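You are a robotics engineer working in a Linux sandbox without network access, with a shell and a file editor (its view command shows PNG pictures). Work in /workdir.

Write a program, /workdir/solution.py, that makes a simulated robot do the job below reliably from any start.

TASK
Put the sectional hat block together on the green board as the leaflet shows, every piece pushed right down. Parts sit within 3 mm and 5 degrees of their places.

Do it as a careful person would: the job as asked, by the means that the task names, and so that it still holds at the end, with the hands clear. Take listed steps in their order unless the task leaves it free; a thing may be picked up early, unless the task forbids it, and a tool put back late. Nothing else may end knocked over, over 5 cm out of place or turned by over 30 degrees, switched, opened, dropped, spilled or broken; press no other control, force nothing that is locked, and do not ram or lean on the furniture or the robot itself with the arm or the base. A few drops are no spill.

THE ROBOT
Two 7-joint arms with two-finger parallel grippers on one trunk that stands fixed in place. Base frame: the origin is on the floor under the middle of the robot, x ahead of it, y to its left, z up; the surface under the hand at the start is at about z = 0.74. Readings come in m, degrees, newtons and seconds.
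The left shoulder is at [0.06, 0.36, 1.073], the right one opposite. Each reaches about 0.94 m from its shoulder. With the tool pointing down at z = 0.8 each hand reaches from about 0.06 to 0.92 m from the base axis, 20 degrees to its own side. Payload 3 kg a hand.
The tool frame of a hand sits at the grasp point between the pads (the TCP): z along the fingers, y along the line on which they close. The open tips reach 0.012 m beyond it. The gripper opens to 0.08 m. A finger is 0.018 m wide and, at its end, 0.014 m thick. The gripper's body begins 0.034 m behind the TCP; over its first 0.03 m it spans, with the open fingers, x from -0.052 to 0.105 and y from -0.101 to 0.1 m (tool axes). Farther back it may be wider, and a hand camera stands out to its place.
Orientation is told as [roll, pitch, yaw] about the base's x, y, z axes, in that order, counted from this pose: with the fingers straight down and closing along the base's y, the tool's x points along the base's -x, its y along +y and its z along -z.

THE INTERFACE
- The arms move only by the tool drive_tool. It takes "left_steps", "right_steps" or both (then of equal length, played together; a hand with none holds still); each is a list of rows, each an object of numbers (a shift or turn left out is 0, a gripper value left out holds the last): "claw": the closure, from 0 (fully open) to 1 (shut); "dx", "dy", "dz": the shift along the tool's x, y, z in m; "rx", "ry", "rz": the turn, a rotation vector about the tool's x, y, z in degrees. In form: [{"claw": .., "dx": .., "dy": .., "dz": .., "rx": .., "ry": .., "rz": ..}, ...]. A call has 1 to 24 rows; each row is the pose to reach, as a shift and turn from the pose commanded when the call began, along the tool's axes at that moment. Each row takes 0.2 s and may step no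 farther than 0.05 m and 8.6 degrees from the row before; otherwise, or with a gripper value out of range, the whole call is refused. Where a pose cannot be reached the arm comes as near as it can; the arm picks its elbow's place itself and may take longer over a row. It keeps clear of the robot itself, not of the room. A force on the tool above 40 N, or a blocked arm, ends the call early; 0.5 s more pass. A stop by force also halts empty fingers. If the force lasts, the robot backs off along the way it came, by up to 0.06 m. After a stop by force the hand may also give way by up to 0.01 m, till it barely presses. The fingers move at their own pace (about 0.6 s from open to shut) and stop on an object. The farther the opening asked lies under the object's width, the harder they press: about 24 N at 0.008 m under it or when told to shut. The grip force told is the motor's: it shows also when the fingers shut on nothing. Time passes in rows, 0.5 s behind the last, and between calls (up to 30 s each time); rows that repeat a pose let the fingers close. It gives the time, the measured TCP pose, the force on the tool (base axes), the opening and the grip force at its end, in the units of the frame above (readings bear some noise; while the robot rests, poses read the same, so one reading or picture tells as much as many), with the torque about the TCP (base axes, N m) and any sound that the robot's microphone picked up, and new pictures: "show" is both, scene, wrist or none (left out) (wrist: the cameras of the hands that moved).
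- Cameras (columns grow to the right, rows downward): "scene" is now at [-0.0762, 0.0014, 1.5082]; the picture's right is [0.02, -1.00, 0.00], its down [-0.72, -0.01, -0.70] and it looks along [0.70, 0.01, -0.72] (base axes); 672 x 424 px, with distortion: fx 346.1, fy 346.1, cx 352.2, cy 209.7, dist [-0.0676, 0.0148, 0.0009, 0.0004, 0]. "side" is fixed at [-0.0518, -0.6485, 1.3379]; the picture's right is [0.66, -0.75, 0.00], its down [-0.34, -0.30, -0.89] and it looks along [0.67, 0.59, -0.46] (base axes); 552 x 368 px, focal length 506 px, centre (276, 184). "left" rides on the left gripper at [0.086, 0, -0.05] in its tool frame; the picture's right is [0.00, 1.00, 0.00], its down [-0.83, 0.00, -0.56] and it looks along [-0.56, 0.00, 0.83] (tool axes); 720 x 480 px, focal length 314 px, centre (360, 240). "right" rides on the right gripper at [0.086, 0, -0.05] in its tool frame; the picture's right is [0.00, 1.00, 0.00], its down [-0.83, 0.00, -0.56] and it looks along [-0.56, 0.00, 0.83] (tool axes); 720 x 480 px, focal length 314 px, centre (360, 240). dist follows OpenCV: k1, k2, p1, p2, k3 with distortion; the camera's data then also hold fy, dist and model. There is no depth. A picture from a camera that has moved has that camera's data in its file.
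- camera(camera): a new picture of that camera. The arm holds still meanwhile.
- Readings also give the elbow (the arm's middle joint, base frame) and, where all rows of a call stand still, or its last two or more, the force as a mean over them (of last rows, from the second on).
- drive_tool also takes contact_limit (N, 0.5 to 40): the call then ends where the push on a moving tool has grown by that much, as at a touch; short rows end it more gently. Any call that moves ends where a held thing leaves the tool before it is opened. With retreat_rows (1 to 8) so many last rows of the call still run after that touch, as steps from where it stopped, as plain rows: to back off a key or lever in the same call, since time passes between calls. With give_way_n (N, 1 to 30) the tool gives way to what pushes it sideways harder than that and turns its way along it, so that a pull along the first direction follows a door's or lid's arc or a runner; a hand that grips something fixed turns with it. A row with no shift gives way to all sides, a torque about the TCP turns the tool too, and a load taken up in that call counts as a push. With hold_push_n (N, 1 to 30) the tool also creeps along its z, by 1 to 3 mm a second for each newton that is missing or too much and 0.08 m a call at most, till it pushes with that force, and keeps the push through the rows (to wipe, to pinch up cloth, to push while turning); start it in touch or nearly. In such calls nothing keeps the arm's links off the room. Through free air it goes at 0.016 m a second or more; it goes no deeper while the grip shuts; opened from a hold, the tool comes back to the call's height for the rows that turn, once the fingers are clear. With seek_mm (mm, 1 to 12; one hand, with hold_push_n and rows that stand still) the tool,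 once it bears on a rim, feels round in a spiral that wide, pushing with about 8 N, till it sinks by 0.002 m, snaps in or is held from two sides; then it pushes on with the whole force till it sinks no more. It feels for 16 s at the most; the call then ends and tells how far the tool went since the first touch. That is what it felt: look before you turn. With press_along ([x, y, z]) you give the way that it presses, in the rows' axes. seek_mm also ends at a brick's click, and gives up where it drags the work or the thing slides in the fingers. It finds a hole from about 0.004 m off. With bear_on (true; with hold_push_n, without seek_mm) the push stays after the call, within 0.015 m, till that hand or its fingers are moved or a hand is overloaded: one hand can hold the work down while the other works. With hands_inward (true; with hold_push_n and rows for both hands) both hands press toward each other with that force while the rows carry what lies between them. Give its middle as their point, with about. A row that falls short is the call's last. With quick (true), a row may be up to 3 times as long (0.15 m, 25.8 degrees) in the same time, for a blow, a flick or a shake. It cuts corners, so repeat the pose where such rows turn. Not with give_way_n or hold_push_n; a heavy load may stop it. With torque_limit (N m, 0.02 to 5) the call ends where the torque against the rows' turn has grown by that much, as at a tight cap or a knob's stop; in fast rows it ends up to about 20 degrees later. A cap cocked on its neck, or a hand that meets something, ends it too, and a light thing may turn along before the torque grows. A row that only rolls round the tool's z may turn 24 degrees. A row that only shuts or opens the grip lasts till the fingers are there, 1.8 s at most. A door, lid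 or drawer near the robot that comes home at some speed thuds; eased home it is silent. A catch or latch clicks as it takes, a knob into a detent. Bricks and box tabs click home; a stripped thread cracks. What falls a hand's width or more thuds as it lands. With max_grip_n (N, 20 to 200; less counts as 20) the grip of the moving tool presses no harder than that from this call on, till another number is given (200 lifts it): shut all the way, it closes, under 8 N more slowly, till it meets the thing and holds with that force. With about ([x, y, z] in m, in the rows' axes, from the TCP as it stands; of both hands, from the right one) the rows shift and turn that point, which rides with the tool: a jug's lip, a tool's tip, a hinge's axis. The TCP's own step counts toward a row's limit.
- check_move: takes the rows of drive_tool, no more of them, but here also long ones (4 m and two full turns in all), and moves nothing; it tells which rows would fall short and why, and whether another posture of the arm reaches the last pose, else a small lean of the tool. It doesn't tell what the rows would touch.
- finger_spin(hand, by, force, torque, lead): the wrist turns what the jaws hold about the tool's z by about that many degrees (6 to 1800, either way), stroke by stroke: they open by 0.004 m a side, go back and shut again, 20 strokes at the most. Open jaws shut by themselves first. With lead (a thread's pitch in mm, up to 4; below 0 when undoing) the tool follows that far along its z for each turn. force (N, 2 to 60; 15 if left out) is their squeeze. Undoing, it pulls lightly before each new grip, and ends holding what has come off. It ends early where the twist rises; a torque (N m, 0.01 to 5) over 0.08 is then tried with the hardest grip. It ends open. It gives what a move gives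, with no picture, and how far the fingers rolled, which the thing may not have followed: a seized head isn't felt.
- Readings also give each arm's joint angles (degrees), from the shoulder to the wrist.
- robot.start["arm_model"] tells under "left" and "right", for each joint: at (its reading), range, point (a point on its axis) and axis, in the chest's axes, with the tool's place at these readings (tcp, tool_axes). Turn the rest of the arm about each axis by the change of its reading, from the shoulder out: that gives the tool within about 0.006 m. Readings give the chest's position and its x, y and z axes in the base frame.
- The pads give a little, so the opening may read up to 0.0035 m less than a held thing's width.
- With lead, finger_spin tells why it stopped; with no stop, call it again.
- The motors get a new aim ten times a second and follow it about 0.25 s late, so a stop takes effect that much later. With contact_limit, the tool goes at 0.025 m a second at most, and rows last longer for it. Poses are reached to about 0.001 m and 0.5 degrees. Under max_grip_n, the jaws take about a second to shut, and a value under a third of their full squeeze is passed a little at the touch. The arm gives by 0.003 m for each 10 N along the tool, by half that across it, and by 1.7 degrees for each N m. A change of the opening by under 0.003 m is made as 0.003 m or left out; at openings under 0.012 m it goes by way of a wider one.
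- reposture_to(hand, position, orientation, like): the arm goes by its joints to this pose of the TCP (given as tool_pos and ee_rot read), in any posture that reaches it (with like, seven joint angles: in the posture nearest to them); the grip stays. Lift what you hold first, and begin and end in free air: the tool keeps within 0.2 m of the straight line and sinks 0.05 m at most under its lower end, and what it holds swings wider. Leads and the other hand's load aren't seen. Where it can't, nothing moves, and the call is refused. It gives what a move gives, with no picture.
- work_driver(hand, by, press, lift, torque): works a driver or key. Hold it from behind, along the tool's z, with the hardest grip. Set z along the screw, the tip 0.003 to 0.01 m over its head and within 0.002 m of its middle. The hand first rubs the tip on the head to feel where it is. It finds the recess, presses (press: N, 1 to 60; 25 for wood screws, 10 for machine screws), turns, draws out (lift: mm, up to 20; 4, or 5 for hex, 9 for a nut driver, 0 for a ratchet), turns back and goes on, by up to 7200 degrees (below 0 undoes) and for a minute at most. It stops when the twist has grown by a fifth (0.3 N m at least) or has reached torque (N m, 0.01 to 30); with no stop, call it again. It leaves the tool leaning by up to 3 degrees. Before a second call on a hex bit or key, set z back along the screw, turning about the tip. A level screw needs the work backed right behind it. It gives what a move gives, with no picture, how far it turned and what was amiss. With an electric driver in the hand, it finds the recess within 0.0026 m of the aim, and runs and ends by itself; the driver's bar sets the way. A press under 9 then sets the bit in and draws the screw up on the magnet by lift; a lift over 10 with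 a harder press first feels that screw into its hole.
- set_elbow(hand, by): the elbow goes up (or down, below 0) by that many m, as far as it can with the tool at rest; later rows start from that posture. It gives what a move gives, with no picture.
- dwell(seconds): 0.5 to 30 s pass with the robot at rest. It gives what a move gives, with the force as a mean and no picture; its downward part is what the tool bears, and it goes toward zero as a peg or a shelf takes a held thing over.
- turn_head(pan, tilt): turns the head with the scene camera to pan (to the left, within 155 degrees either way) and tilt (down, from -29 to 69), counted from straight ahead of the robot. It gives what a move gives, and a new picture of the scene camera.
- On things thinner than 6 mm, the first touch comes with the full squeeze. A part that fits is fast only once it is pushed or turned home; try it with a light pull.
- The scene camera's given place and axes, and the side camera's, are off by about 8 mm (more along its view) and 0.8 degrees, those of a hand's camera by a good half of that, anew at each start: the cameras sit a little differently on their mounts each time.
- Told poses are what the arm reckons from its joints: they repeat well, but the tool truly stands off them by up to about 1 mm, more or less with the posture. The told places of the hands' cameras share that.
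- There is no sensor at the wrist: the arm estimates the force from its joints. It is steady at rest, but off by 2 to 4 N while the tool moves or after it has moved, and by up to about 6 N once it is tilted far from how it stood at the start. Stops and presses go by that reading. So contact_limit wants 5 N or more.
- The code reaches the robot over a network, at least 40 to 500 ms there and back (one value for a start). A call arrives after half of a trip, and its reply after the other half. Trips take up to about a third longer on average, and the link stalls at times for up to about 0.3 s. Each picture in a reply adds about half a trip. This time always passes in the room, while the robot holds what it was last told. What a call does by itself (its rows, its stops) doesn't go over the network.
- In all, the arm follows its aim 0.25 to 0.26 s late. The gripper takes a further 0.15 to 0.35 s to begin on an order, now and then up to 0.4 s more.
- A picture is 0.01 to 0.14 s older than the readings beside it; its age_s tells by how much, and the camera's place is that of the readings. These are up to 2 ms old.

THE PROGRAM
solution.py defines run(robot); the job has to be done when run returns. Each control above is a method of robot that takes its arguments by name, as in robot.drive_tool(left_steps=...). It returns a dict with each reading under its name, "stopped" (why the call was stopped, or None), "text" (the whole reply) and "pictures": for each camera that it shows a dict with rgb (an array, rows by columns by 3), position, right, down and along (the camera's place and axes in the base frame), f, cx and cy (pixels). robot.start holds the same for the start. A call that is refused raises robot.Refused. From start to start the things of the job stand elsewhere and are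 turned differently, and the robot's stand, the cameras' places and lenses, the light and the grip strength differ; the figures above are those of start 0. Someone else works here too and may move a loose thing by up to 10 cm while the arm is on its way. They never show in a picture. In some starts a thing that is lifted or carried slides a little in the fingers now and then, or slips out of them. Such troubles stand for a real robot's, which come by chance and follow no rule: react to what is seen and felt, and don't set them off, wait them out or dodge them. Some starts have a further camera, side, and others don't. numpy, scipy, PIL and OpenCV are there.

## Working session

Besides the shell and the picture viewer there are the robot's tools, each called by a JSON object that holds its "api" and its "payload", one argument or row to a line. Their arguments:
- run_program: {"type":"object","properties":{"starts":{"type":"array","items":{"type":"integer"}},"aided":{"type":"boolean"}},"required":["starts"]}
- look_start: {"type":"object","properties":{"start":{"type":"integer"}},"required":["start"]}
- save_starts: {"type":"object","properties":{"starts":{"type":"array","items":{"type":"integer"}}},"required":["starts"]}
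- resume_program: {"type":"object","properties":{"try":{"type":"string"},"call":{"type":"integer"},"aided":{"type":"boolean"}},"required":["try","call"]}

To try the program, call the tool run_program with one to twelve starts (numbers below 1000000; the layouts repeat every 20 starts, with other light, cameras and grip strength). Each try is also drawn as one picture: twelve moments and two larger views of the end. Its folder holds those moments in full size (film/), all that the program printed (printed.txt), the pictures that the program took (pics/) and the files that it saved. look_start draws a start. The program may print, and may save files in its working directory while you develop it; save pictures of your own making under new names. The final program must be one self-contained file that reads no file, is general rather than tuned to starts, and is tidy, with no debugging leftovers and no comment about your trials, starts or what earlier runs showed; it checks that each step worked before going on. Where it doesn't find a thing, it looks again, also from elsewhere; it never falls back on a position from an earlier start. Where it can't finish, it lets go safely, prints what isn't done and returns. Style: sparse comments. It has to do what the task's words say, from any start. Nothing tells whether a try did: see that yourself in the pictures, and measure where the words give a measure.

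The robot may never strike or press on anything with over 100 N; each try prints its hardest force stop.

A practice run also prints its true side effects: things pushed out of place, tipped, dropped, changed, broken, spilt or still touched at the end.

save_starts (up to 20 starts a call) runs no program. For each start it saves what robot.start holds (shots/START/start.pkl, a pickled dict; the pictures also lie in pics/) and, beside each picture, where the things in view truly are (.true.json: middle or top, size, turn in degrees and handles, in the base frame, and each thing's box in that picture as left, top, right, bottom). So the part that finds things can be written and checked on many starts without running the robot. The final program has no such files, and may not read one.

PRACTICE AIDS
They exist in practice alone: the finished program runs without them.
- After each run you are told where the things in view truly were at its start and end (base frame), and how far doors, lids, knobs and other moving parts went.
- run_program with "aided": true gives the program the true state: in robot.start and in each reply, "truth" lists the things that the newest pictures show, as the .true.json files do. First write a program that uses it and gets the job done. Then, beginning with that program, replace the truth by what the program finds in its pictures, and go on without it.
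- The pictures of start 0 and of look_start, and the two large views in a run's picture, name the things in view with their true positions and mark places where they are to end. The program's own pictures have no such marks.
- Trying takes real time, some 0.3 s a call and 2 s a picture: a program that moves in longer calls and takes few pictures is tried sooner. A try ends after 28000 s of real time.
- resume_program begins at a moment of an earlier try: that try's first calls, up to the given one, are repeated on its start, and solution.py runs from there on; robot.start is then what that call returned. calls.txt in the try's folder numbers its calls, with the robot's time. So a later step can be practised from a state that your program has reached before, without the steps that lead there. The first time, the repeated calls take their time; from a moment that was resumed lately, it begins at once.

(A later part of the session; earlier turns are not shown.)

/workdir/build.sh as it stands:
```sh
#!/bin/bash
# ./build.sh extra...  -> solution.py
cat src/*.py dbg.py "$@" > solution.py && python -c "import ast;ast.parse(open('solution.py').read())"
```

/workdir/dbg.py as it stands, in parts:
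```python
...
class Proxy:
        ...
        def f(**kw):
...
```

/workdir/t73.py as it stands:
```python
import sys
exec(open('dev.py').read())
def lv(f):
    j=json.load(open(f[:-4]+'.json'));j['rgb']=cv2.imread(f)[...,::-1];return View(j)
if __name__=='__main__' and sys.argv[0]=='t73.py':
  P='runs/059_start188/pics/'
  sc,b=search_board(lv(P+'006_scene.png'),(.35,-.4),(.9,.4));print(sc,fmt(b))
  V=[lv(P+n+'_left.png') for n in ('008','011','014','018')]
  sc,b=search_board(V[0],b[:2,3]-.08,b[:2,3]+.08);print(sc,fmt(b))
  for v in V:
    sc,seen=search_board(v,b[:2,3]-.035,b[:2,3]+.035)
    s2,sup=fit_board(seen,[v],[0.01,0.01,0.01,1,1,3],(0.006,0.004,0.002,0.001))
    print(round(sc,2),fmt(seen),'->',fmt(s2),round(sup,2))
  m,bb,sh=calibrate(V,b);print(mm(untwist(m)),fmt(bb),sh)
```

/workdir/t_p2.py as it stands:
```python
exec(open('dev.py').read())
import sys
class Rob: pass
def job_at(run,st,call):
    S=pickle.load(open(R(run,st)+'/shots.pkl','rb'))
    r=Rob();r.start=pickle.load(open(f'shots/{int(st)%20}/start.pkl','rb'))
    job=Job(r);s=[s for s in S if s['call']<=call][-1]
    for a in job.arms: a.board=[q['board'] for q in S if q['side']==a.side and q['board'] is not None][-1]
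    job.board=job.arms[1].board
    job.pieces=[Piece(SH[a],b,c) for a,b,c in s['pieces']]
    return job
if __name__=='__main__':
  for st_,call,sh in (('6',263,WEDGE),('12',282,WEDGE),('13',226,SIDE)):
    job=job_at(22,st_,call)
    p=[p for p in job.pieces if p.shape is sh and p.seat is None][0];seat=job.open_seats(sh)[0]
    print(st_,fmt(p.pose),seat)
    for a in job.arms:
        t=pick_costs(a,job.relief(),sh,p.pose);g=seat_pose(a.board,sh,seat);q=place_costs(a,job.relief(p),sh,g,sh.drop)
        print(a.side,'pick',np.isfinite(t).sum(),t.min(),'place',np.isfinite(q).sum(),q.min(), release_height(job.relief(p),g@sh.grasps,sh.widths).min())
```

```bash
cd /workdir && cut -c1-200 runs/062_start188/log.txt | head -150
```

```text
[523]    short: right hand out of reach, approached as far as the arm can: row 1
[526]    short: right hand out of reach, approached as far as the arm can: row 1
[555]    short: right hand out of reach, approached as far as the arm can: row 1
[558]    short: right hand out of reach, approached as far as the arm can: row 1
[563]    short: right hand out of reach, approached as far as the arm can: row 1
[566]    short: right hand out of reach, approached as far as the arm can: row 1
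[571]   hint sizing slip (374.4 18.8 742.6) yaw -0.3 tilt -0.0 90.0 0.52
[578]    short: left hand out of reach, approached as far as the arm can: row 1
[586]   found sizing slip (374.4 19.7 742.9) yaw -0.3 tilt 0.0 90.0 0.78 none
[588]   wedge aside 5.2 0.26
[591]    stop: stopped in row 5 (left hand): the force on the tool changed by as much as was asked; the commanded pose now lies on the row's line, as far along as th
[591]   touch 22.3 F [0.4, -0.2, 1.0] open 0.0 t 1268
[592]   dragged [-0.8, -15.2, -22.2, 0.0, 0.0, -0.2] F [0.7, 2.1, 5.0] open 0.0 t 1271
[595]   wedge aside -0.8 0.33
[597]   face [np.float64(0.98), np.float64(0.81)] [[-0.0, -0.0, 0.3], [-0.1, 1.4, 0.3]]
[597] == drag sizing slip left [-0.03  0.    0.  ] 0.0 from (374.6 19.7 742.9) yaw -0.3 tilt 0.0 90.0
[600]    stop: stopped in row 11 (left hand): the force on the tool changed by as much as was asked; the commanded pose now lies on the row's line, as far along as t
[600]   touch 0.1 F [0.3, -1.6, 1.5] open 0.0 t 1285
[601]   dragged [28.0, -0.4, -0.0, 0.0, -0.1, 0.0] F [4.7, 0.2, 7.4] open 0.0 t 1288
[613]   found sizing slip (346.1 19.0 743.0) yaw 1.5 tilt 0.0 90.0 0.85 none
[615]   wedge aside -0.6 0.27
[617]   face [np.float64(0.98), np.float64(0.81)] [[-0.0, 0.2, 0.1], [-0.1, -1.3, 0.1]]
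[617] == sizing slip seat -90 right cost 44.6 G [-10, 0, 37] ax 2 tool [92, 0, 0] skew 0 AIR (401.2 -37.0 822.2) yaw 82.5 tilt -14.1 45.6 from (346.2 19.2 743.1) yaw 1.5 tilt 0.0 90.0
[621]   pre [0.2, -0.6, -0.1, -0.2, 0.0, -0.0] 0.99
[623]   pre [0.2, -0.8, -0.2, -0.2, 0.0, -0.0] 0.9
[628]   shut [0.0, 0.2, 0.2, -0.0, 0.1, -0.1] 0.8 0.0741
[629]    stop: stopped in row 5 (right hand): the held thing left the tool; the commanded pose is now the measured one
[630]    go failed: at [383.0, 19.0, 786.0] [92.0, -0.0, 0.0] goal [383.0, 20.0, 791.0] [92.0, -0.0, -0.0] strain 0.0 0.0 [21.2, 27.2, 24.3, 135.0, -29.1, 22.7, -21.5]
[630] TROUBLE the sizing slip slipped out of the fingers 
[638]    short: left hand out of reach, approached as far as the arm can: row 1
[643]   found sizing slip (344.6 19.0 742.9) yaw 1.6 tilt -0.0 90.0 0.83 none
[645]   wedge aside -0.7 0.27
[647]   face [np.float64(0.98), np.float64(0.82)] [[-0.0, 0.2, 0.3], [-0.1, -1.3, 0.3]]
[647] == sizing slip seat -90 right cost 44.6 G [-10, 0, 37] ax 2 tool [92, 0, 0] skew 0 AIR (401.2 -37.0 822.2) yaw 82.5 tilt -14.1 45.6 from (344.9 19.2 742.9) yaw 1.6 tilt -0.0 90.0
[649]    short: left hand out of reach, approached as far as the arm can: row 1
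[652]   pre [0.1, -0.7, -0.6, -0.2, -0.0, -0.0] 0.98
[654]   pre [0.1, -0.7, -0.6, -0.2, -0.0, -0.0] 0.9
[659]   shut [-0.2, 0.2, 0.3, 0.0, 0.1, -0.1] 0.81 0.0741
[661]    stop: stopped in row 11 (right hand): the held thing left the tool; the commanded pose is now the measured one
[662] TROUBLE the sizing slip slipped out of the fingers 
[665]    short: right hand out of reach, approached as far as the arm can: row 1
[667]    short: right hand out of reach, approached as far as the arm can: row 1
[676]    short: left hand out of reach, approached as far as the arm can: row 1
[679]   found sizing slip (357.5 -3.0 743.0) yaw 60.1 tilt 0.0 90.0 0.83 none
[681]   wedge aside -0.7 0.28
[683]   face [np.float64(0.99), np.float64(0.82)] [[-0.1, 0.0, 0.3], [-0.1, 1.6, 0.3]]
[683] == sizing slip seat -90 right cost 44.3 G [-10, 0, 37] ax 2 tool [-30, 0, 0] skew 0 AIR (428.6 -40.6 822.2) yaw 82.5 tilt 14.1 45.6 from (357.6 -2.7 743.0) yaw 60.1 tilt 0.0 90.0
[685]    short: left hand out of reach, approached as far as the arm can: row 1
[687]    short: right hand out of reach, approached as far as the arm can: row 1
[689]   pre [0.3, -0.6, -0.3, -0.2, -0.0, 0.0] 0.92
[691]   pre [0.3, -0.6, -0.4, -0.2, 0.0, 0.0] 0.83
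[696]   shut [-0.0, 0.2, 0.0, 0.0, 0.1, 0.1] 0.71 0.0741
[699]    short: right hand out of reach, approached as far as the arm can: row 1
[701]   held [-0.1, 0.0, 0.2, 0.1, 0.0, -0.2] 0.89 [-0.1, 0.0, 0.2, 0.1, 0.0, -0.2] 0.89 
[701]   hand over 9.5 gap 8.7 [-180.  -45.   -0.]
[703]    short: left hand out of reach, approached as far as the arm can: row 1
[705]    short: left hand out of reach, approached as far as the arm can: row 1
[707]   pre [-0.0, 0.1, -1.3, -0.7, 0.3, -0.1] 0.84
[712]   shut [-0.3, -0.1, 0.4, -0.1, -0.0, -0.2] 0.65 0.0054
[716]    short: right hand out of reach, approached as far as the arm can: row 1
[718]   held [0.1, -0.0, -0.2, -0.0, 0.3, 0.1] 0.91 [11.4, -0.1, 2.5, -0.1, -0.4, 0.1] 0.96 
[721]    stop: stopped in row 14 (left hand): the held thing left the tool; the commanded pose is now the measured one
[721] TROUBLE the sizing slip slipped out of the fingers 
[729]    short: left hand out of reach, approached as far as the arm can: row 1
[732]    short: left hand out of reach, approached as far as the arm can: row 1
[733]   found sizing slip (419.0 444.5 743.1) yaw -94.7 tilt -0.0 90.0 0.82 none
[735]   wedge aside -0.7 0.28
[737]   face [np.float64(0.98), np.float64(0.82)] [[0.0, 0.6, -0.5], [-0.1, -0.9, -0.5]]
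[737] == sizing slip seat -90 left cost 45.5 G [-10, 0, 37] ax 2 tool [-5, 0, 0] skew 0 AIR (435.1 39.7 823.1) yaw -85.0 tilt -9.4 45.3 from (419.6 445.0 743.0) yaw -94.6 tilt -0.0 90.0
[740]   pre [0.2, -0.5, -0.1, 0.1, -0.0, -0.0] 0.98
[742]   pre [0.1, -0.6, -0.4, 0.1, 0.0, 0.0] 0.98
[747]   shut [-0.1, -0.1, 0.3, -0.1, 0.1, 0.0] 0.8 0.0741
[750]    short: left hand out of reach, approached as far as the arm can: row 1
[752]    short: left hand out of reach, approached as far as the arm can: row 1
[753]   held [-0.1, 0.1, 0.2, 0.1, 0.1, -0.0] 0.79 [-0.1, 0.1, 0.2, 0.2, 0.1, 0.0] 0.79 
[753]   hand over 11.2 gap 4.5 [180.  45.   0.]
[756]    short: right hand out of reach, approached as far as the arm can: row 1
[758]   pre [0.7, -0.2, -0.5, 0.5, 0.6, -0.1] 0.76
[763]   shut [-0.0, 0.1, 0.2, 0.0, -0.1, 0.7] 0.66 0.0054
[768]   held [0.0, 0.1, -0.0, -0.1, -0.1, 0.3] 0.93 [0.0, 0.1, -0.0, -0.1, -0.1, 0.3] 0.93 
[774]    short: right hand out of reach, approached as far as the arm can: row 1
[778]   held [0.7, -0.0, -0.3, -0.5, 0.8, -0.1] 0.84 [1.9, -0.1, -0.6, -0.9, 0.3, -0.2] 0.89 
[778]   board [0.1, 0.0, 0.0, 0.0, 0.0, -0.0] 0.44
[783]    stop: stopped in row 15 (right hand): the force on the tool changed by as much as was asked; the commanded pose now lies on the row's line, as far along as 
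[783]   down early 13.3 [-1.8, 0.2, 72.4, 0.2, -5.8, 0.2] F [-0.2, -2.1, 2.5] open 5.4 t 1714
[789]   held [0.2, -0.1, -1.0, 0.2, 4.7, 0.1] 0.34 [1.1, -0.1, -6.4, -0.7, 4.6, -0.0] 0.83 SLID
[789]   board [-0.2, 0.5, 0.0, 0.0, -0.0, 0.0] 0.36
[789] TROUBLE the sizing slip sits askew in the fingers 
[792]    short: right hand out of reach, approached as far as the arm can: row 1
[794]    short: right hand out of reach, approached as far as the arm can: row 1
[795]   held [-0.2, 0.1, -0.0, 0.0, -0.7, -0.1] 0.95 [8.7, 0.0, 2.2, 0.0, 0.3, -0.0] 0.96 
[802]    short: left hand out of reach, approached as far as the arm can: row 1
[805]    short: left hand out of reach, approached as far as the arm can: row 1
[812]   found sizing slip (367.2 26.8 743.0) yaw -156.2 tilt 0.0 -90.0 0.77 none
[814]   wedge aside 7.7 0.13
[816]   face [np.float64(0.99), np.float64(0.83)] [[0.2, -0.1, 0.4], [0.1, 1.4, 0.4]]
[816] == sizing slip seat -90 right cost 44.6 G [10, 0, 37] ax 2 tool [114, 0, 0] skew 0 AIR (401.2 -37.0 822.2) yaw -97.5 tilt 14.1 -45.6 from (367.6 27.1 743.2) yaw -156.2 tilt 0.0 -90.0
[820]   pre [-0.1, 0.8, -0.4, 0.2, 0.0, -0.0] 0.95
[822]   pre [-0.5, 1.0, -0.4, 0.2, 0.0, 0.0] 0.74
[827]   shut [-0.1, -0.6, -0.0, -0.1, -0.0, -0.0] 0.63 0.0741
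[830]    short: right hand out of reach, approached as far as the arm can: row 3 (row 3: joint 6 at its end (1 is at the shoulder); short by 0.004 m and 5.0 degrees)
[831]    short: right hand out of reach, approached as far as the arm can: row 1
[832]    short: right hand out of reach, approached as far as the arm can: row 2 (row 2: joint 6 at its end (1 is at the shoulder); short by 0.006 m and 4.0 degrees)
[833]    short: right hand out of reach, approached as far as the arm can: row 1
[834]    short: right hand out of reach, approached as far as the arm can: row 2 (row 2: joint 6 at its end (1 is at the shoulder); short by 0.006 m and 4.0 degrees)
[835]    short: right hand out of reach, approached as far as the arm can: row 1
[836]    short: right hand out of reach, approached as far as the arm can: row 2 (row 2: joint 6 at its end (1 is at the shoulder); short by 0.006 m and 4.0 degrees)
[837]    short: right hand out of reach, approached as far as the arm can: row 1
[837] TROUBLE the right hand did not get through: out of reach 
[838]    short: right hand out of reach, approached as far as the arm can: row 1 (row 1: joint 6 at its end (1 is at the shoulder); short by 0.004 m and 0.0 degrees)
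[839]    short: right hand out of reach, approached as far as the arm can: row 1
[842]    short: right hand out of reach, approached as far as the arm can: row 1
[843]   held [0.1, -0.0, 0.2, -0.0, -0.0, -0.0] 0.87 [0.1, -0.0, 0.2, -0.0, -0.0, -0.0] 0.87 
[850]    short: right hand out of reach, approached as far as the arm can: row 1
[856]   verify long brim piece 0 [-0.2, -0.1, -0.0, -0.0, -0.0, 0.1] 0.8
[856]   verify long brim piece 180 [-0.4, 0.4, -0.0, 0.0, -0.0, -0.0] 0.81
[856]   verify short brim piece -90 [-0.9, -0.3, 0.1, -0.0, -0.0, -0.4] 0.7
[856]   verify short brim piece 90 [-1.4, -0.9, 0.1, -0.0, -0.0, -0.6] 0.71
[856]   verify crown end piece 90 [0.7, 0.1, 0.1, -0.0, -0.0, 0.5] 0.46
[856]   verify crown end piece -90 [-0.1, 0.5, 0.1, -0.0, -0.0, 0.1] 0.39
[856]   verify crown side piece 0 [0.6, -0.5, 0.0, 0.0, 0.0, 0.4] 0.25
[856]   verify crown side piece 180 [0.1, 0.4, 0.0, -0.0, 0.0, -0.2] 0.29
[856]   verify crown wedge 0 [0.8, 4.8, 0.0, 0.0, 0.0, 0.0] 0.2
[856]   verify sizing slip 90 [0.8, -1.6, 0.0, 0.0, 0.0, 0.0] 0.32
[867]   found sizing slip (371.6 58.0 743.1) yaw 89.6 tilt -0.0 -90.0 0.76 none
[871]    short: left hand out of reach, approached as far as the arm can: row 1
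[880]    short: left hand out of reach, approached as far as the arm can: row 1
[898]    short: right hand out of reach, approached as far as the arm can: row 1
[906]    short: left hand out of reach, approached as far as the arm can: row 1
[909]    short: left hand out of reach, approached as far as the arm can: row 1
[926]    short: left hand out of reach, approached as far as the arm can: row 1
[939]    short: left hand out of reach, approached as far as the arm can: row 1
[944]    short: left hand out of reach, approached as far as the arm can: row 1
[947]    short: left hand out of reach, approached as far as the arm can: row 1
[950]    short: left hand out of reach, approached as far as the arm can: row 1
[954]    short: right hand out of reach, approached as far as the arm can: row 1
[959]    short: right hand out of reach, approached as far as the arm can: row 1
[964]    short: right hand out of reach, approached as far as the arm can: row 1
[978]    short: left hand out of reach, approached as far as the arm can: row 1
[988] TROUBLE a crown side piece is nowhere to be seen 
[990]    short: right hand out of reach, approached as far as the arm can: row 1
[992]    short: left hand out of reach, approached as far as the arm can: row 1
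[995]    short: left hand out of reach, approached as far as the arm can: row 1
[1006]    short: left hand out of reach, approached as far as the arm can: row 1
[1026]    short: right hand out of reach, approached as far as the arm can: row 1
[1033]    short: right hand out of reach, approached as far as the arm can: row 1
[1041]    short: left hand out of reach, approached as far as the arm can: row 1
[1076]    short: left hand out of reach, approached as far as the arm can: row 1
[1079]    short: left hand out of reach, approached as far as the arm can: row 1
[1082]    short: left hand out of reach, approached as far as the arm can: row 1
```

```bash
cd /workdir && python - <<'E'
import glob
R='runs/060_start188/'
C=[l.split() for l in open(R+'calls.txt')]
cam=[(int(c[0]),c[1]) for c in C if c[-1] in('camera','turn_head')]
F=sorted([f.split('/')[-1] for f in glob.glob(R+'pics/*.png') if '/000_' not in f],key=lambda f:int(f.split('_')[0]))
print(len(cam),len(F))
print([(c,f) for c,f in zip(cam,F) if 500<int(f.split('_')[0])<575])
E
```

```text
338 338
[((454, '926.4'), '505_right.png'), ((458, '939.0'), '509_left.png'), ((462, '947.9'), '513_right.png'), ((464, '950.0'), '515_right.png'), ((469, '956.6'), '520_right.png'), ((472, '961.7'), '523_right.png'), ((474, '965.6'), '525_right.png'), ((476, '969.3'), '528_right.png'), ((478, '972.8'), '530_right.png'), ((480, '977.5'), '532_right.png'), ((483, '1010.1'), '535_left.png'), ((487, '1019.1'), '539_right.png'), ((489, '1021.2'), '542_right.png'), ((494, '1027.9'), '547_right.png'), ((499, '1042.5'), '552_left.png'), ((501, '1047.0'), '554_right.png'), ((509, '1064.2'), '562_right.png'), ((516, '1079.4'), '570_left.png'), ((518, '1082.9'), '572_left.png'), ((520, '1086.6'), '574_left.png')]
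```

```bash
cd /workdir && python mk188.py 470
```

```text
left [-0.9, -5.1, 12.7, 0.4, 0.0, 0.1] (591.4 20.2 758.1) yaw -0.2 tilt 0.0 0.0 0.9987312
right [2.0, 3.2, 2.0, -0.1, 0.2, 0.1] (591.6 19.9 757.8) yaw 0.1 tilt 0.0 0.0 0.9985816
```

{"api": "resume_program", "payload": {
  "try": "060_start188",
  "call": 470
}}

```text
start 188: the program ran to its end; ended at 1079 s after 54 calls; force stops 0; side effects: none; picture: runs/063_start188/film.png
truly, at the start (base frame, m): long brim piece middle [0.577, 0.219, 0.752], turned 1.0 degrees; short brim piece middle [0.59, 0.3, 0.752], turned 90.0 degrees; crown end piece middle [0.557, -0.186, 0.777], turned 116.0 degrees; crown side piece middle [0.68, -0.204, 0.777], turned -101.0 degrees; sizing slip middle [0.486, -0.388, 0.782], turned -90.0 degrees; long brim piece middle [0.572, 0.394, 0.752], turned 2.0 degrees; short brim piece middle [0.489, 0.489, 0.752], turned 83.0 degrees; crown end piece middle [0.558, -0.289, 0.777], turned -89.0 degrees; crown side piece middle [0.63, -0.39, 0.777], turned -142.0 degrees; sizing slip middle [0.486, -0.424, 0.782], turned -90.0 degrees; crown wedge middle [0.68, -0.3, 0.777], turned -96.0 degrees; leaflet middle [0.848, 0.184, 0.873], turned -90.0 degrees; slip holder middle [0.486, -0.406, 0.751], turned -90.0 degrees; grooved post middle [0.995, 0.155, 0.816], turned 0.0 degrees; gilt press button middle [0.67, 0.555, 0.747], turned -90.0 degrees
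truly, at the end (base frame, m): long brim piece middle [0.506, 0.02, 0.77], turned 90.0 degrees; short brim piece middle [0.593, 0.117, 0.77], turned 90.0 degrees; crown end piece middle [0.592, -0.039, 0.795], turned -90.0 degrees; crown side piece middle [0.545, 0.02, 0.795], turned 90.0 degrees; sizing slip middle [0.593, 0.046, 0.795], turned 90.0 degrees; long brim piece middle [0.678, 0.02, 0.77], turned -90.0 degrees; short brim piece middle [0.592, -0.077, 0.77], turned -90.0 degrees; crown end piece middle [0.592, 0.079, 0.795], turned 90.0 degrees; crown side piece middle [0.639, 0.02, 0.795], turned -90.0 degrees; sizing slip middle [0.592, -0.006, 0.795], turned -90.0 degrees; crown wedge middle [0.592, 0.02, 0.796], turned -90.0 degrees; slip holder middle [0.486, -0.405, 0.751], turned -90.0 degrees; yellow felt flower middle [0.505, 0.58, 0.746], turned -67.0 degrees; red felt flower middle [0.505, 0.665, 0.746], turned -90.0 degrees; blue felt flower middle [0.59, 0.58, 0.746], turned -21.0 degrees; pink felt flower middle [0.59, 0.665, 0.746], turned -44.0 degrees
The hat block is together.
```

```bash
cd /workdir && cut -c1-200 runs/063_start188/log.txt | grep -v short: | head -20; python mkres.py 53 169 573 0.653 -0.411
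```

```text
[480]   found sizing slip (487.5 -421.6 744.0) yaw -90.1 tilt -0.2 9.6 0.76 none
[483]   wedge aside -0.1 0.64
[483] == sizing slip seat -90 right cost 3.7 G [0, 0, 76] ax 0 tool [0, 10, 0] skew 0  from (487.5 -421.6 744.0) yaw -90.1 tilt -0.2 9.6
[487]   pre [0.0, 0.5, 0.0, 0.1, -0.0, -0.0] 0.77
[489]   pre [0.2, 0.4, 0.1, 0.2, -0.1, -0.0] 0.8
[494]   shut [0.0, -0.2, 0.2, -0.1, -0.3, 0.0] 0.77 0.0054
[495]   righted (486.7 -421.4 743.8) yaw -90.1 tilt -0.0 9.2 -> (486.7 -423.4 745.1) yaw -90.4 tilt 0.0 0.1 F [0.2, -2.4, -1.7] open 5.4 t 1012
[502]   held [-0.0, 0.0, -0.3, -0.1, 0.0, -0.1] 0.83 [0.0, 0.0, -0.5, -0.2, -0.0, -0.1] 0.83 
[502]   board [-0.0, -0.3, -0.1, 0.0, 0.0, 0.1] 0.49
[506]   down early 12.4 [-0.3, 0.7, 12.7, 0.1, 0.3, 0.1] F [-0.4, -1.5, 1.0] open 5.4 t 1042
[512]   press -0.6 F [-1.9, -0.7, 4.4] open 0.0 t 1051
[515]   inspect [-0.5, 0.8, -0.0, -0.0, -0.0, 0.1] 0.81
[523]   verify long brim piece 0 [-0.0, 0.1, -0.1, -0.0, -0.0, 0.0] 0.8
[523]   verify long brim piece 180 [-0.4, 0.3, -0.1, 0.0, -0.0, -0.0] 0.79
[523]   verify short brim piece -90 [-1.0, -0.4, 0.1, -0.0, -0.0, -0.5] 0.71
[523]   verify short brim piece 90 [-1.3, -1.0, 0.1, -0.0, -0.0, -0.6] 0.71
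[523]   verify crown end piece 90 [0.0, -0.1, 0.1, -0.0, -0.0, 0.3] 0.45
[523]   verify crown end piece -90 [0.5, 0.5, 0.1, 0.0, -0.0, 0.1] 0.44
[523]   verify crown side piece 0 [0.8, 0.5, 0.1, 0.0, 0.0, 0.5] 0.44
[523]   verify crown side piece 180 [-0.0, -0.2, 0.0, -0.0, -0.0, -0.1] 0.49
[('sizing slip', '(695.3 -121.4 740.4) yaw 88.7 tilt 0.4 53.3', None)]
```

{"api": "resume_program", "payload": {
  "try": "053_start169",
  "call": 573
}}

```text
start 169: the program ran to its end; ended at 2318 s after 407 calls; force stops 0; side effects: none; picture: runs/064_start169/film.png
truly, at the start (base frame, m): long brim piece middle [0.657, 0.263, 0.752], turned 174.0 degrees; short brim piece middle [0.69, 0.35, 0.752], turned 90.0 degrees; crown end piece middle [0.643, -0.126, 0.777], turned -94.0 degrees; crown side piece middle [0.762, -0.12, 0.777], turned -80.0 degrees; sizing slip middle [0.654, -0.362, 0.782], turned -66.0 degrees; long brim piece middle [0.69, 0.43, 0.752], turned 0.0 degrees; short brim piece middle [0.636, 0.523, 0.752], turned 96.0 degrees; crown end piece middle [0.615, -0.236, 0.777], turned -77.0 degrees; crown side piece middle [0.76, -0.287, 0.777], turned -92.0 degrees; sizing slip middle [0.669, -0.395, 0.782], turned -66.0 degrees; crown wedge middle [0.749, -0.207, 0.777], turned 24.0 degrees; slip holder middle [0.662, -0.378, 0.751], turned -66.0 degrees; leaflet middle [0.939, 0.268, 0.873], turned -86.0 degrees; leaflet middle [0.926, -0.22, 0.873], turned 90.0 degrees
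truly, at the end (base frame, m): long brim piece middle [0.606, 0.07, 0.77], turned 90.0 degrees; short brim piece middle [0.692, -0.027, 0.77], turned -90.0 degrees; crown end piece middle [0.692, 0.129, 0.795], turned 90.0 degrees; crown side piece middle [0.739, 0.069, 0.795], turned -90.0 degrees; sizing slip middle [0.69, 0.095, 0.795], turned 90.0 degrees; long brim piece middle [0.778, 0.07, 0.77], turned -90.0 degrees; short brim piece middle [0.692, 0.167, 0.77], turned 90.0 degrees; crown end piece middle [0.692, 0.01, 0.795], turned -90.0 degrees; crown side piece middle [0.645, 0.069, 0.795], turned 90.0 degrees; sizing slip middle [0.69, 0.043, 0.795], turned -90.0 degrees; crown wedge middle [0.692, 0.069, 0.795], turned 90.0 degrees; yellow felt flower middle [0.605, 0.63, 0.746], turned -67.0 degrees; slip holder middle [0.644, -0.394, 0.751], turned -61.0 degrees; red felt flower middle [0.605, 0.715, 0.746], turned -90.0 degrees
Looking again: the sizing slip slipped out of the fingers.
Looking again: the sizing slip slipped out of the fingers.
Looking again: the sizing slip is no longer in its place.
Looking again: the sizing slip slipped out of the fingers.
Looking again: the sizing slip slipped out of the fingers.
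The hat block is together.
```

```bash
cd /workdir && cut -c1-200 runs/064_start169/log.txt | grep -v -E "short:|verify|wedge aside|face" | head -70
```

```text
[583]   found sizing slip (652.6 -411.5 744.8) yaw -60.8 tilt -0.0 -9.3 0.77 none
[589] == sizing slip seat 90 right cost 3.9 G [0, 15, 76] ax 0 tool [29, -8, -5] skew 0  from (652.6 -411.5 744.8) yaw -60.8 tilt -0.0 -9.3
[592]   pre [0.4, 0.2, -0.2, -0.1, -0.3, -0.0] 0.68
[594]   pre [0.6, 0.2, -0.2, 0.1, -0.2, 0.1] 0.78
[599]   shut [0.4, 0.2, -0.3, 0.1, 0.2, 0.1] 0.59 0.0051
[600]   righted (653.8 -412.3 744.7) yaw -60.7 tilt 0.1 -9.4 -> (652.4 -411.0 746.5) yaw -60.5 tilt -0.0 -0.4 F [0.7, -3.5, -0.8] open 5.1 t 1352
[602]    stop: stopped in row 20 (right hand): the held thing left the tool; the commanded pose is now the measured one
[602] TROUBLE the sizing slip slipped out of the fingers 
[613]   found sizing slip (557.1 -195.8 742.8) yaw -22.0 tilt -0.0 90.0 0.82 none
[622] == sizing slip seat -90 right cost 45.8 G [-10, 0, 37] ax 2 tool [68, 0, 0] skew 0 AIR (395.1 -34.4 823.1) yaw 80.0 tilt -9.4 45.3 from (557.4 -196.2 742.5) yaw -22.0 tilt -0.0 90.0
[625]   pre [0.1, 0.0, 0.3, -0.0, 0.0, -0.0] 0.97
[627]   pre [0.1, -0.0, 0.4, -0.0, 0.0, 0.0] 0.8
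[632]   shut [0.0, 0.1, 0.3, -0.0, 0.2, 0.1] 0.72 0.0737
[636]    stop: stopped in row 6 (right hand): the held thing left the tool; the commanded pose is now the measured one
[637] TROUBLE the sizing slip slipped out of the fingers 
[654]   found sizing slip (458.0 -71.8 742.7) yaw 65.2 tilt 0.0 90.0 0.88 none
[662] == sizing slip seat -90 left cost 45.5 G [-10, 0, 37] ax 2 tool [-205, 0, 0] skew 0 AIR (435.1 39.7 823.1) yaw -85.0 tilt -9.4 45.3 from (458.3 -72.5 742.5) yaw 65.2 tilt 0.0 90.0
[668]   pre [-0.3, 1.1, 1.8, -0.4, -0.0, 0.0] 0.93
[670]   pre [-0.2, 0.7, 1.5, -0.3, 0.0, 0.0] 0.71
[675]   shut [-0.2, -0.1, -0.3, -0.1, -0.1, 0.1] 0.77 0.0737
[679]   held [-0.1, 0.1, 0.1, 0.0, -0.0, 0.0] 0.91 [-0.1, 0.2, 0.1, 0.1, -0.0, 0.0] 0.92 
[679]   hand over 10.5 gap 6.0 [180.  45.  -0.]
[680]    stop: stopped in row 11 (left hand): the held thing left the tool; the commanded pose is now the measured one
[685]   pre [-0.4, -0.0, -0.1, -0.0, 0.1, 0.1] 0.01
[690] TROUBLE the sizing slip is no longer in its place 
[701]   found sizing slip (436.5 36.7 742.8) yaw -71.6 tilt 0.0 90.0 0.82 none
[710] == sizing slip seat -90 left cost 45.5 G [-10, 0, 37] ax 2 tool [18, 0, 0] skew 0 AIR (435.1 39.7 823.1) yaw -85.0 tilt -9.4 45.3 from (436.8 36.7 742.9) yaw -71.6 tilt -0.0 90.0
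[713]   pre [0.1, -0.4, -0.6, 0.1, -0.0, -0.0] 0.99
[715]   pre [0.2, -0.4, -0.6, 0.1, -0.0, -0.0] 0.9
[720]   shut [-0.0, 0.2, -1.4, -0.0, -0.0, -0.1] 0.88 0.0737
[725]   held [-0.0, 0.0, 0.1, -0.0, -0.0, 0.0] 0.91 [-0.0, 0.0, 0.1, 0.0, -0.0, 0.0] 0.91 
[725]   hand over 10.7 gap 5.4 [180.  45.  -0.]
[730]   pre [1.3, 1.0, 0.1, 0.0, 0.0, 0.0] 0.41
[735]   shut [-0.1, -0.0, 0.0, 0.0, -0.2, 0.5] 0.3 0.0053
[740]   held [0.0, 0.0, -0.0, -0.2, -0.2, 0.3] 0.38 [8.6, 0.2, 1.0, 4.0, -1.7, 1.0] 0.79 SLID
[749]   held [-0.0, 0.1, 0.1, -0.2, -2.4, 0.2] 0.51 [-9.1, 0.0, -3.4, -4.2, -3.0, -0.8] 0.85 SLID
[749]   board [0.5, -0.1, -0.0, 0.0, -0.0, 0.0] 0.47
[754]   held [-0.1, -0.0, -0.1, -0.0, -0.1, 0.0] 0.83 [-0.1, -0.0, -0.1, -0.0, -0.1, -0.0] 0.83 
[754]   board [0.5, 0.4, -0.1, -0.0, -0.0, 0.0] 0.49
[758]   down early 15.3 [-0.5, 0.4, 14.8, -0.1, 0.0, 0.1] F [1.9, -1.0, -0.9] open 5.3 t 1774
[765]   press 0.1 F [-0.6, -3.5, 5.5] open 0.0 t 1784
[768]   inspect [-1.1, -0.4, 0.0, 0.0, -0.0, 0.0] 0.63
[775] == drag sizing slip right [-0.097 -0.026  0.   ] 2.3 from (695.5 -121.2 740.1) yaw 88.8 tilt 0.5 52.9
[778]   touch -14.1 F [1.8, -2.8, 1.0] open 0.0 t 1817
[779]   dragged [79.2, 68.7, 16.9, 0.1, -0.0, -0.3] F [3.6, -3.1, 6.8] open 0.0 t 1822
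[791]   found sizing slip (660.1 -157.6 742.8) yaw 90.3 tilt 0.0 90.0 0.84 none
[797] == drag sizing slip right [-0.087 -0.05   0.   ] 0.1 from (660.4 -157.9 742.7) yaw 90.3 tilt 0.0 90.0
[800]    stop: stopped in row 11 (right hand): the force on the tool changed by as much as was asked; the commanded pose now lies on the row's line, as far along as 
[800]   touch 0.5 F [0.3, -1.6, 0.2] open 0.0 t 1893
[801]   dragged [25.5, -94.7, -0.4, -0.2, -0.1, -0.1] F [5.4, -2.4, 6.1] open 0.0 t 1898
[813]   found sizing slip (589.0 -198.6 742.9) yaw 90.4 tilt 0.0 90.0 0.86 none
[820] == sizing slip seat 90 right cost 45.5 G [-10, 0, 37] ax 2 tool [0, 0, 0] skew 0 AIR (435.1 -39.7 823.1) yaw 85.0 tilt 9.4 45.3 from (589.3 -198.9 742.7) yaw 90.4 tilt 0.0 90.0
[823]   pre [0.2, 0.1, 0.1, -0.1, -0.0, 0.0] 0.98
[825]   pre [0.3, 0.1, -0.2, -0.1, 0.0, 0.0] 0.89
[830]   shut [-0.0, 0.1, -0.8, 0.1, -0.1, 0.0] 0.87 0.0737
[835]   held [-0.0, -0.0, 0.1, -0.0, -0.1, -0.1] 0.82 [-0.0, -0.0, 0.1, -0.0, -0.1, -0.1] 0.83 
[835]   hand over 10.7 gap 5.6 [-180.  -45.   -0.]
[841]   pre [1.2, -0.2, 0.6, -0.2, 0.7, 0.5] 0.83
[846]   shut [-0.2, -0.1, 0.3, -0.1, -0.1, -0.4] 0.63 0.0053
[852]   held [0.0, -0.1, -0.1, 0.1, 0.0, -0.4] 0.89 [13.1, -0.2, 2.1, 0.1, -0.3, -0.4] 0.9 
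[856]    stop: stopped in row 22 (left hand): the held thing left the tool; the commanded pose is now the measured one
[856] TROUBLE the sizing slip slipped out of the fingers 
[866]   found sizing slip (498.6 369.9 742.8) yaw -105.7 tilt 0.0 -90.0 0.69 none
[870] == sizing slip seat 90 left cost 47.6 G [10, 0, 37] ax 2 tool [-16, 0, 0] skew 0 AIR (435.1 39.7 823.1) yaw 95.0 tilt 9.4 -45.3 from (500.1 369.8 743.0) yaw -105.6 tilt -0.0 -90.0
[873]   pre [-0.1, -0.8, 0.0, -0.1, -0.0, 0.0] 0.96
[875]   pre [-0.2, -0.6, 0.1, -0.1, 0.0, 0.1] 0.81
[880]   shut [0.1, 0.2, 1.2, -0.0, -0.3, 0.1] 0.79 0.0737
[883]    stop: stopped in row 10 (left hand): the held thing left the tool; the commanded pose is now the measured one
[883] TROUBLE the sizing slip slipped out of the fingers 
[907]   found sizing slip (456.6 138.7 742.6) yaw 121.1 tilt 0.0 -90.0 0.71 none
```

```bash
cd /workdir && cp -r src src_v12 && cat runs/060_start195/printed.txt | cut -c1-300; grep -n -i -E "stop|force" runs/060_start195/calls.txt | head; ls runs/060_start195/film
```

```text
Looking again: the long brim piece slipped out of the fingers.
Looking again: the crown end piece slipped out of the fingers.
The hat block is together.
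00_0s.png
01_21s.png
02_73s.png
03_110s.png
04_142s.png
05_188s.png
06_272s.png
07_339s.png
08_428s.png
09_528s.png
10_724s.png
11_846s.png
```

View /workdir/runs/060_start195/film.png

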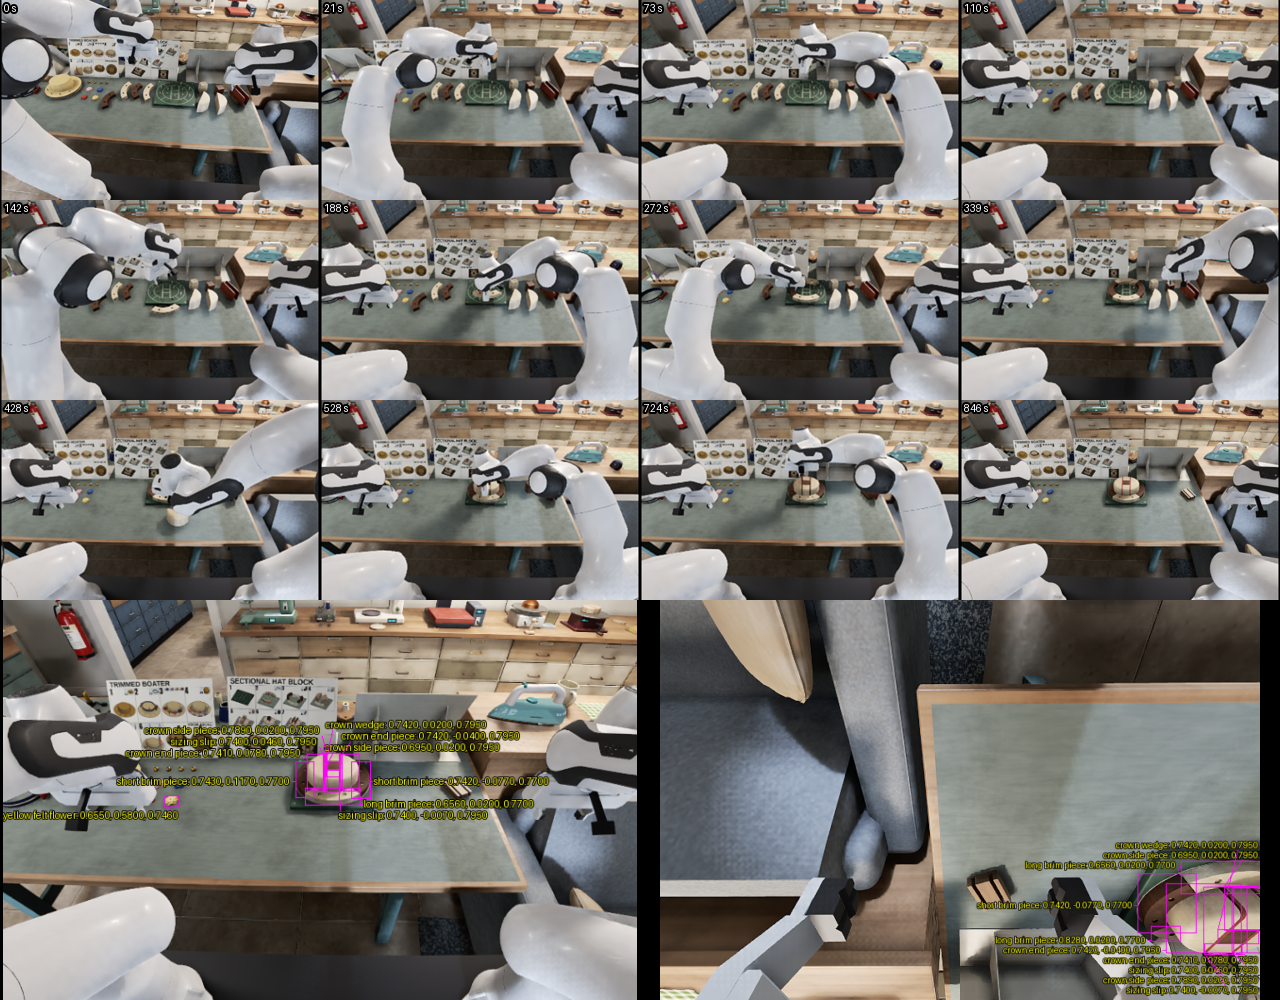

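```bash
cd /workdir && python strip.py && cp solution.py final_v6.py && diff final_v5.py final_v6.py; grep -n -E "open\(|pickle|log\(|truth" solution.py
```

```text
undefined set()
unused set() set()
1911 lines; longest 120
369a370,372
>     def leans_in_slot(self):
>         return self.shape is SLIP and 3 < tilt_of(self.pose) < 15 and self.pose[2, 3] < TABLE_Z + SLOT_FLOOR + 0.003
> 
1531a1535,1539
>         if piece.leans_in_slot():
>             # Lifted like that, it would jam and take its holder along.
>             pose = arm.pose @ arm.load.held
>             upright = flat_pose(*apply(pose, (0, 0, 0.012))[:2], pose[2, 3] + 0.001, yaw_of(pose))
>             arm.move(upright @ inverse(arm.load.held), 0.004)
461:# The band of redness, log((R + 15) / (G + 15)) with the table as grey, that each wood shows at these levels of R.
471:    tint = np.log((red + 15) / (green + 15))
524:    grey = np.log(view.sample(view.rgb.mean(2), pixels) + 20)
577:    ridge = -150 * gaussian_filter1d(np.log(colours.mean(2) + 30), 3.2, axis=1, order=2)
```

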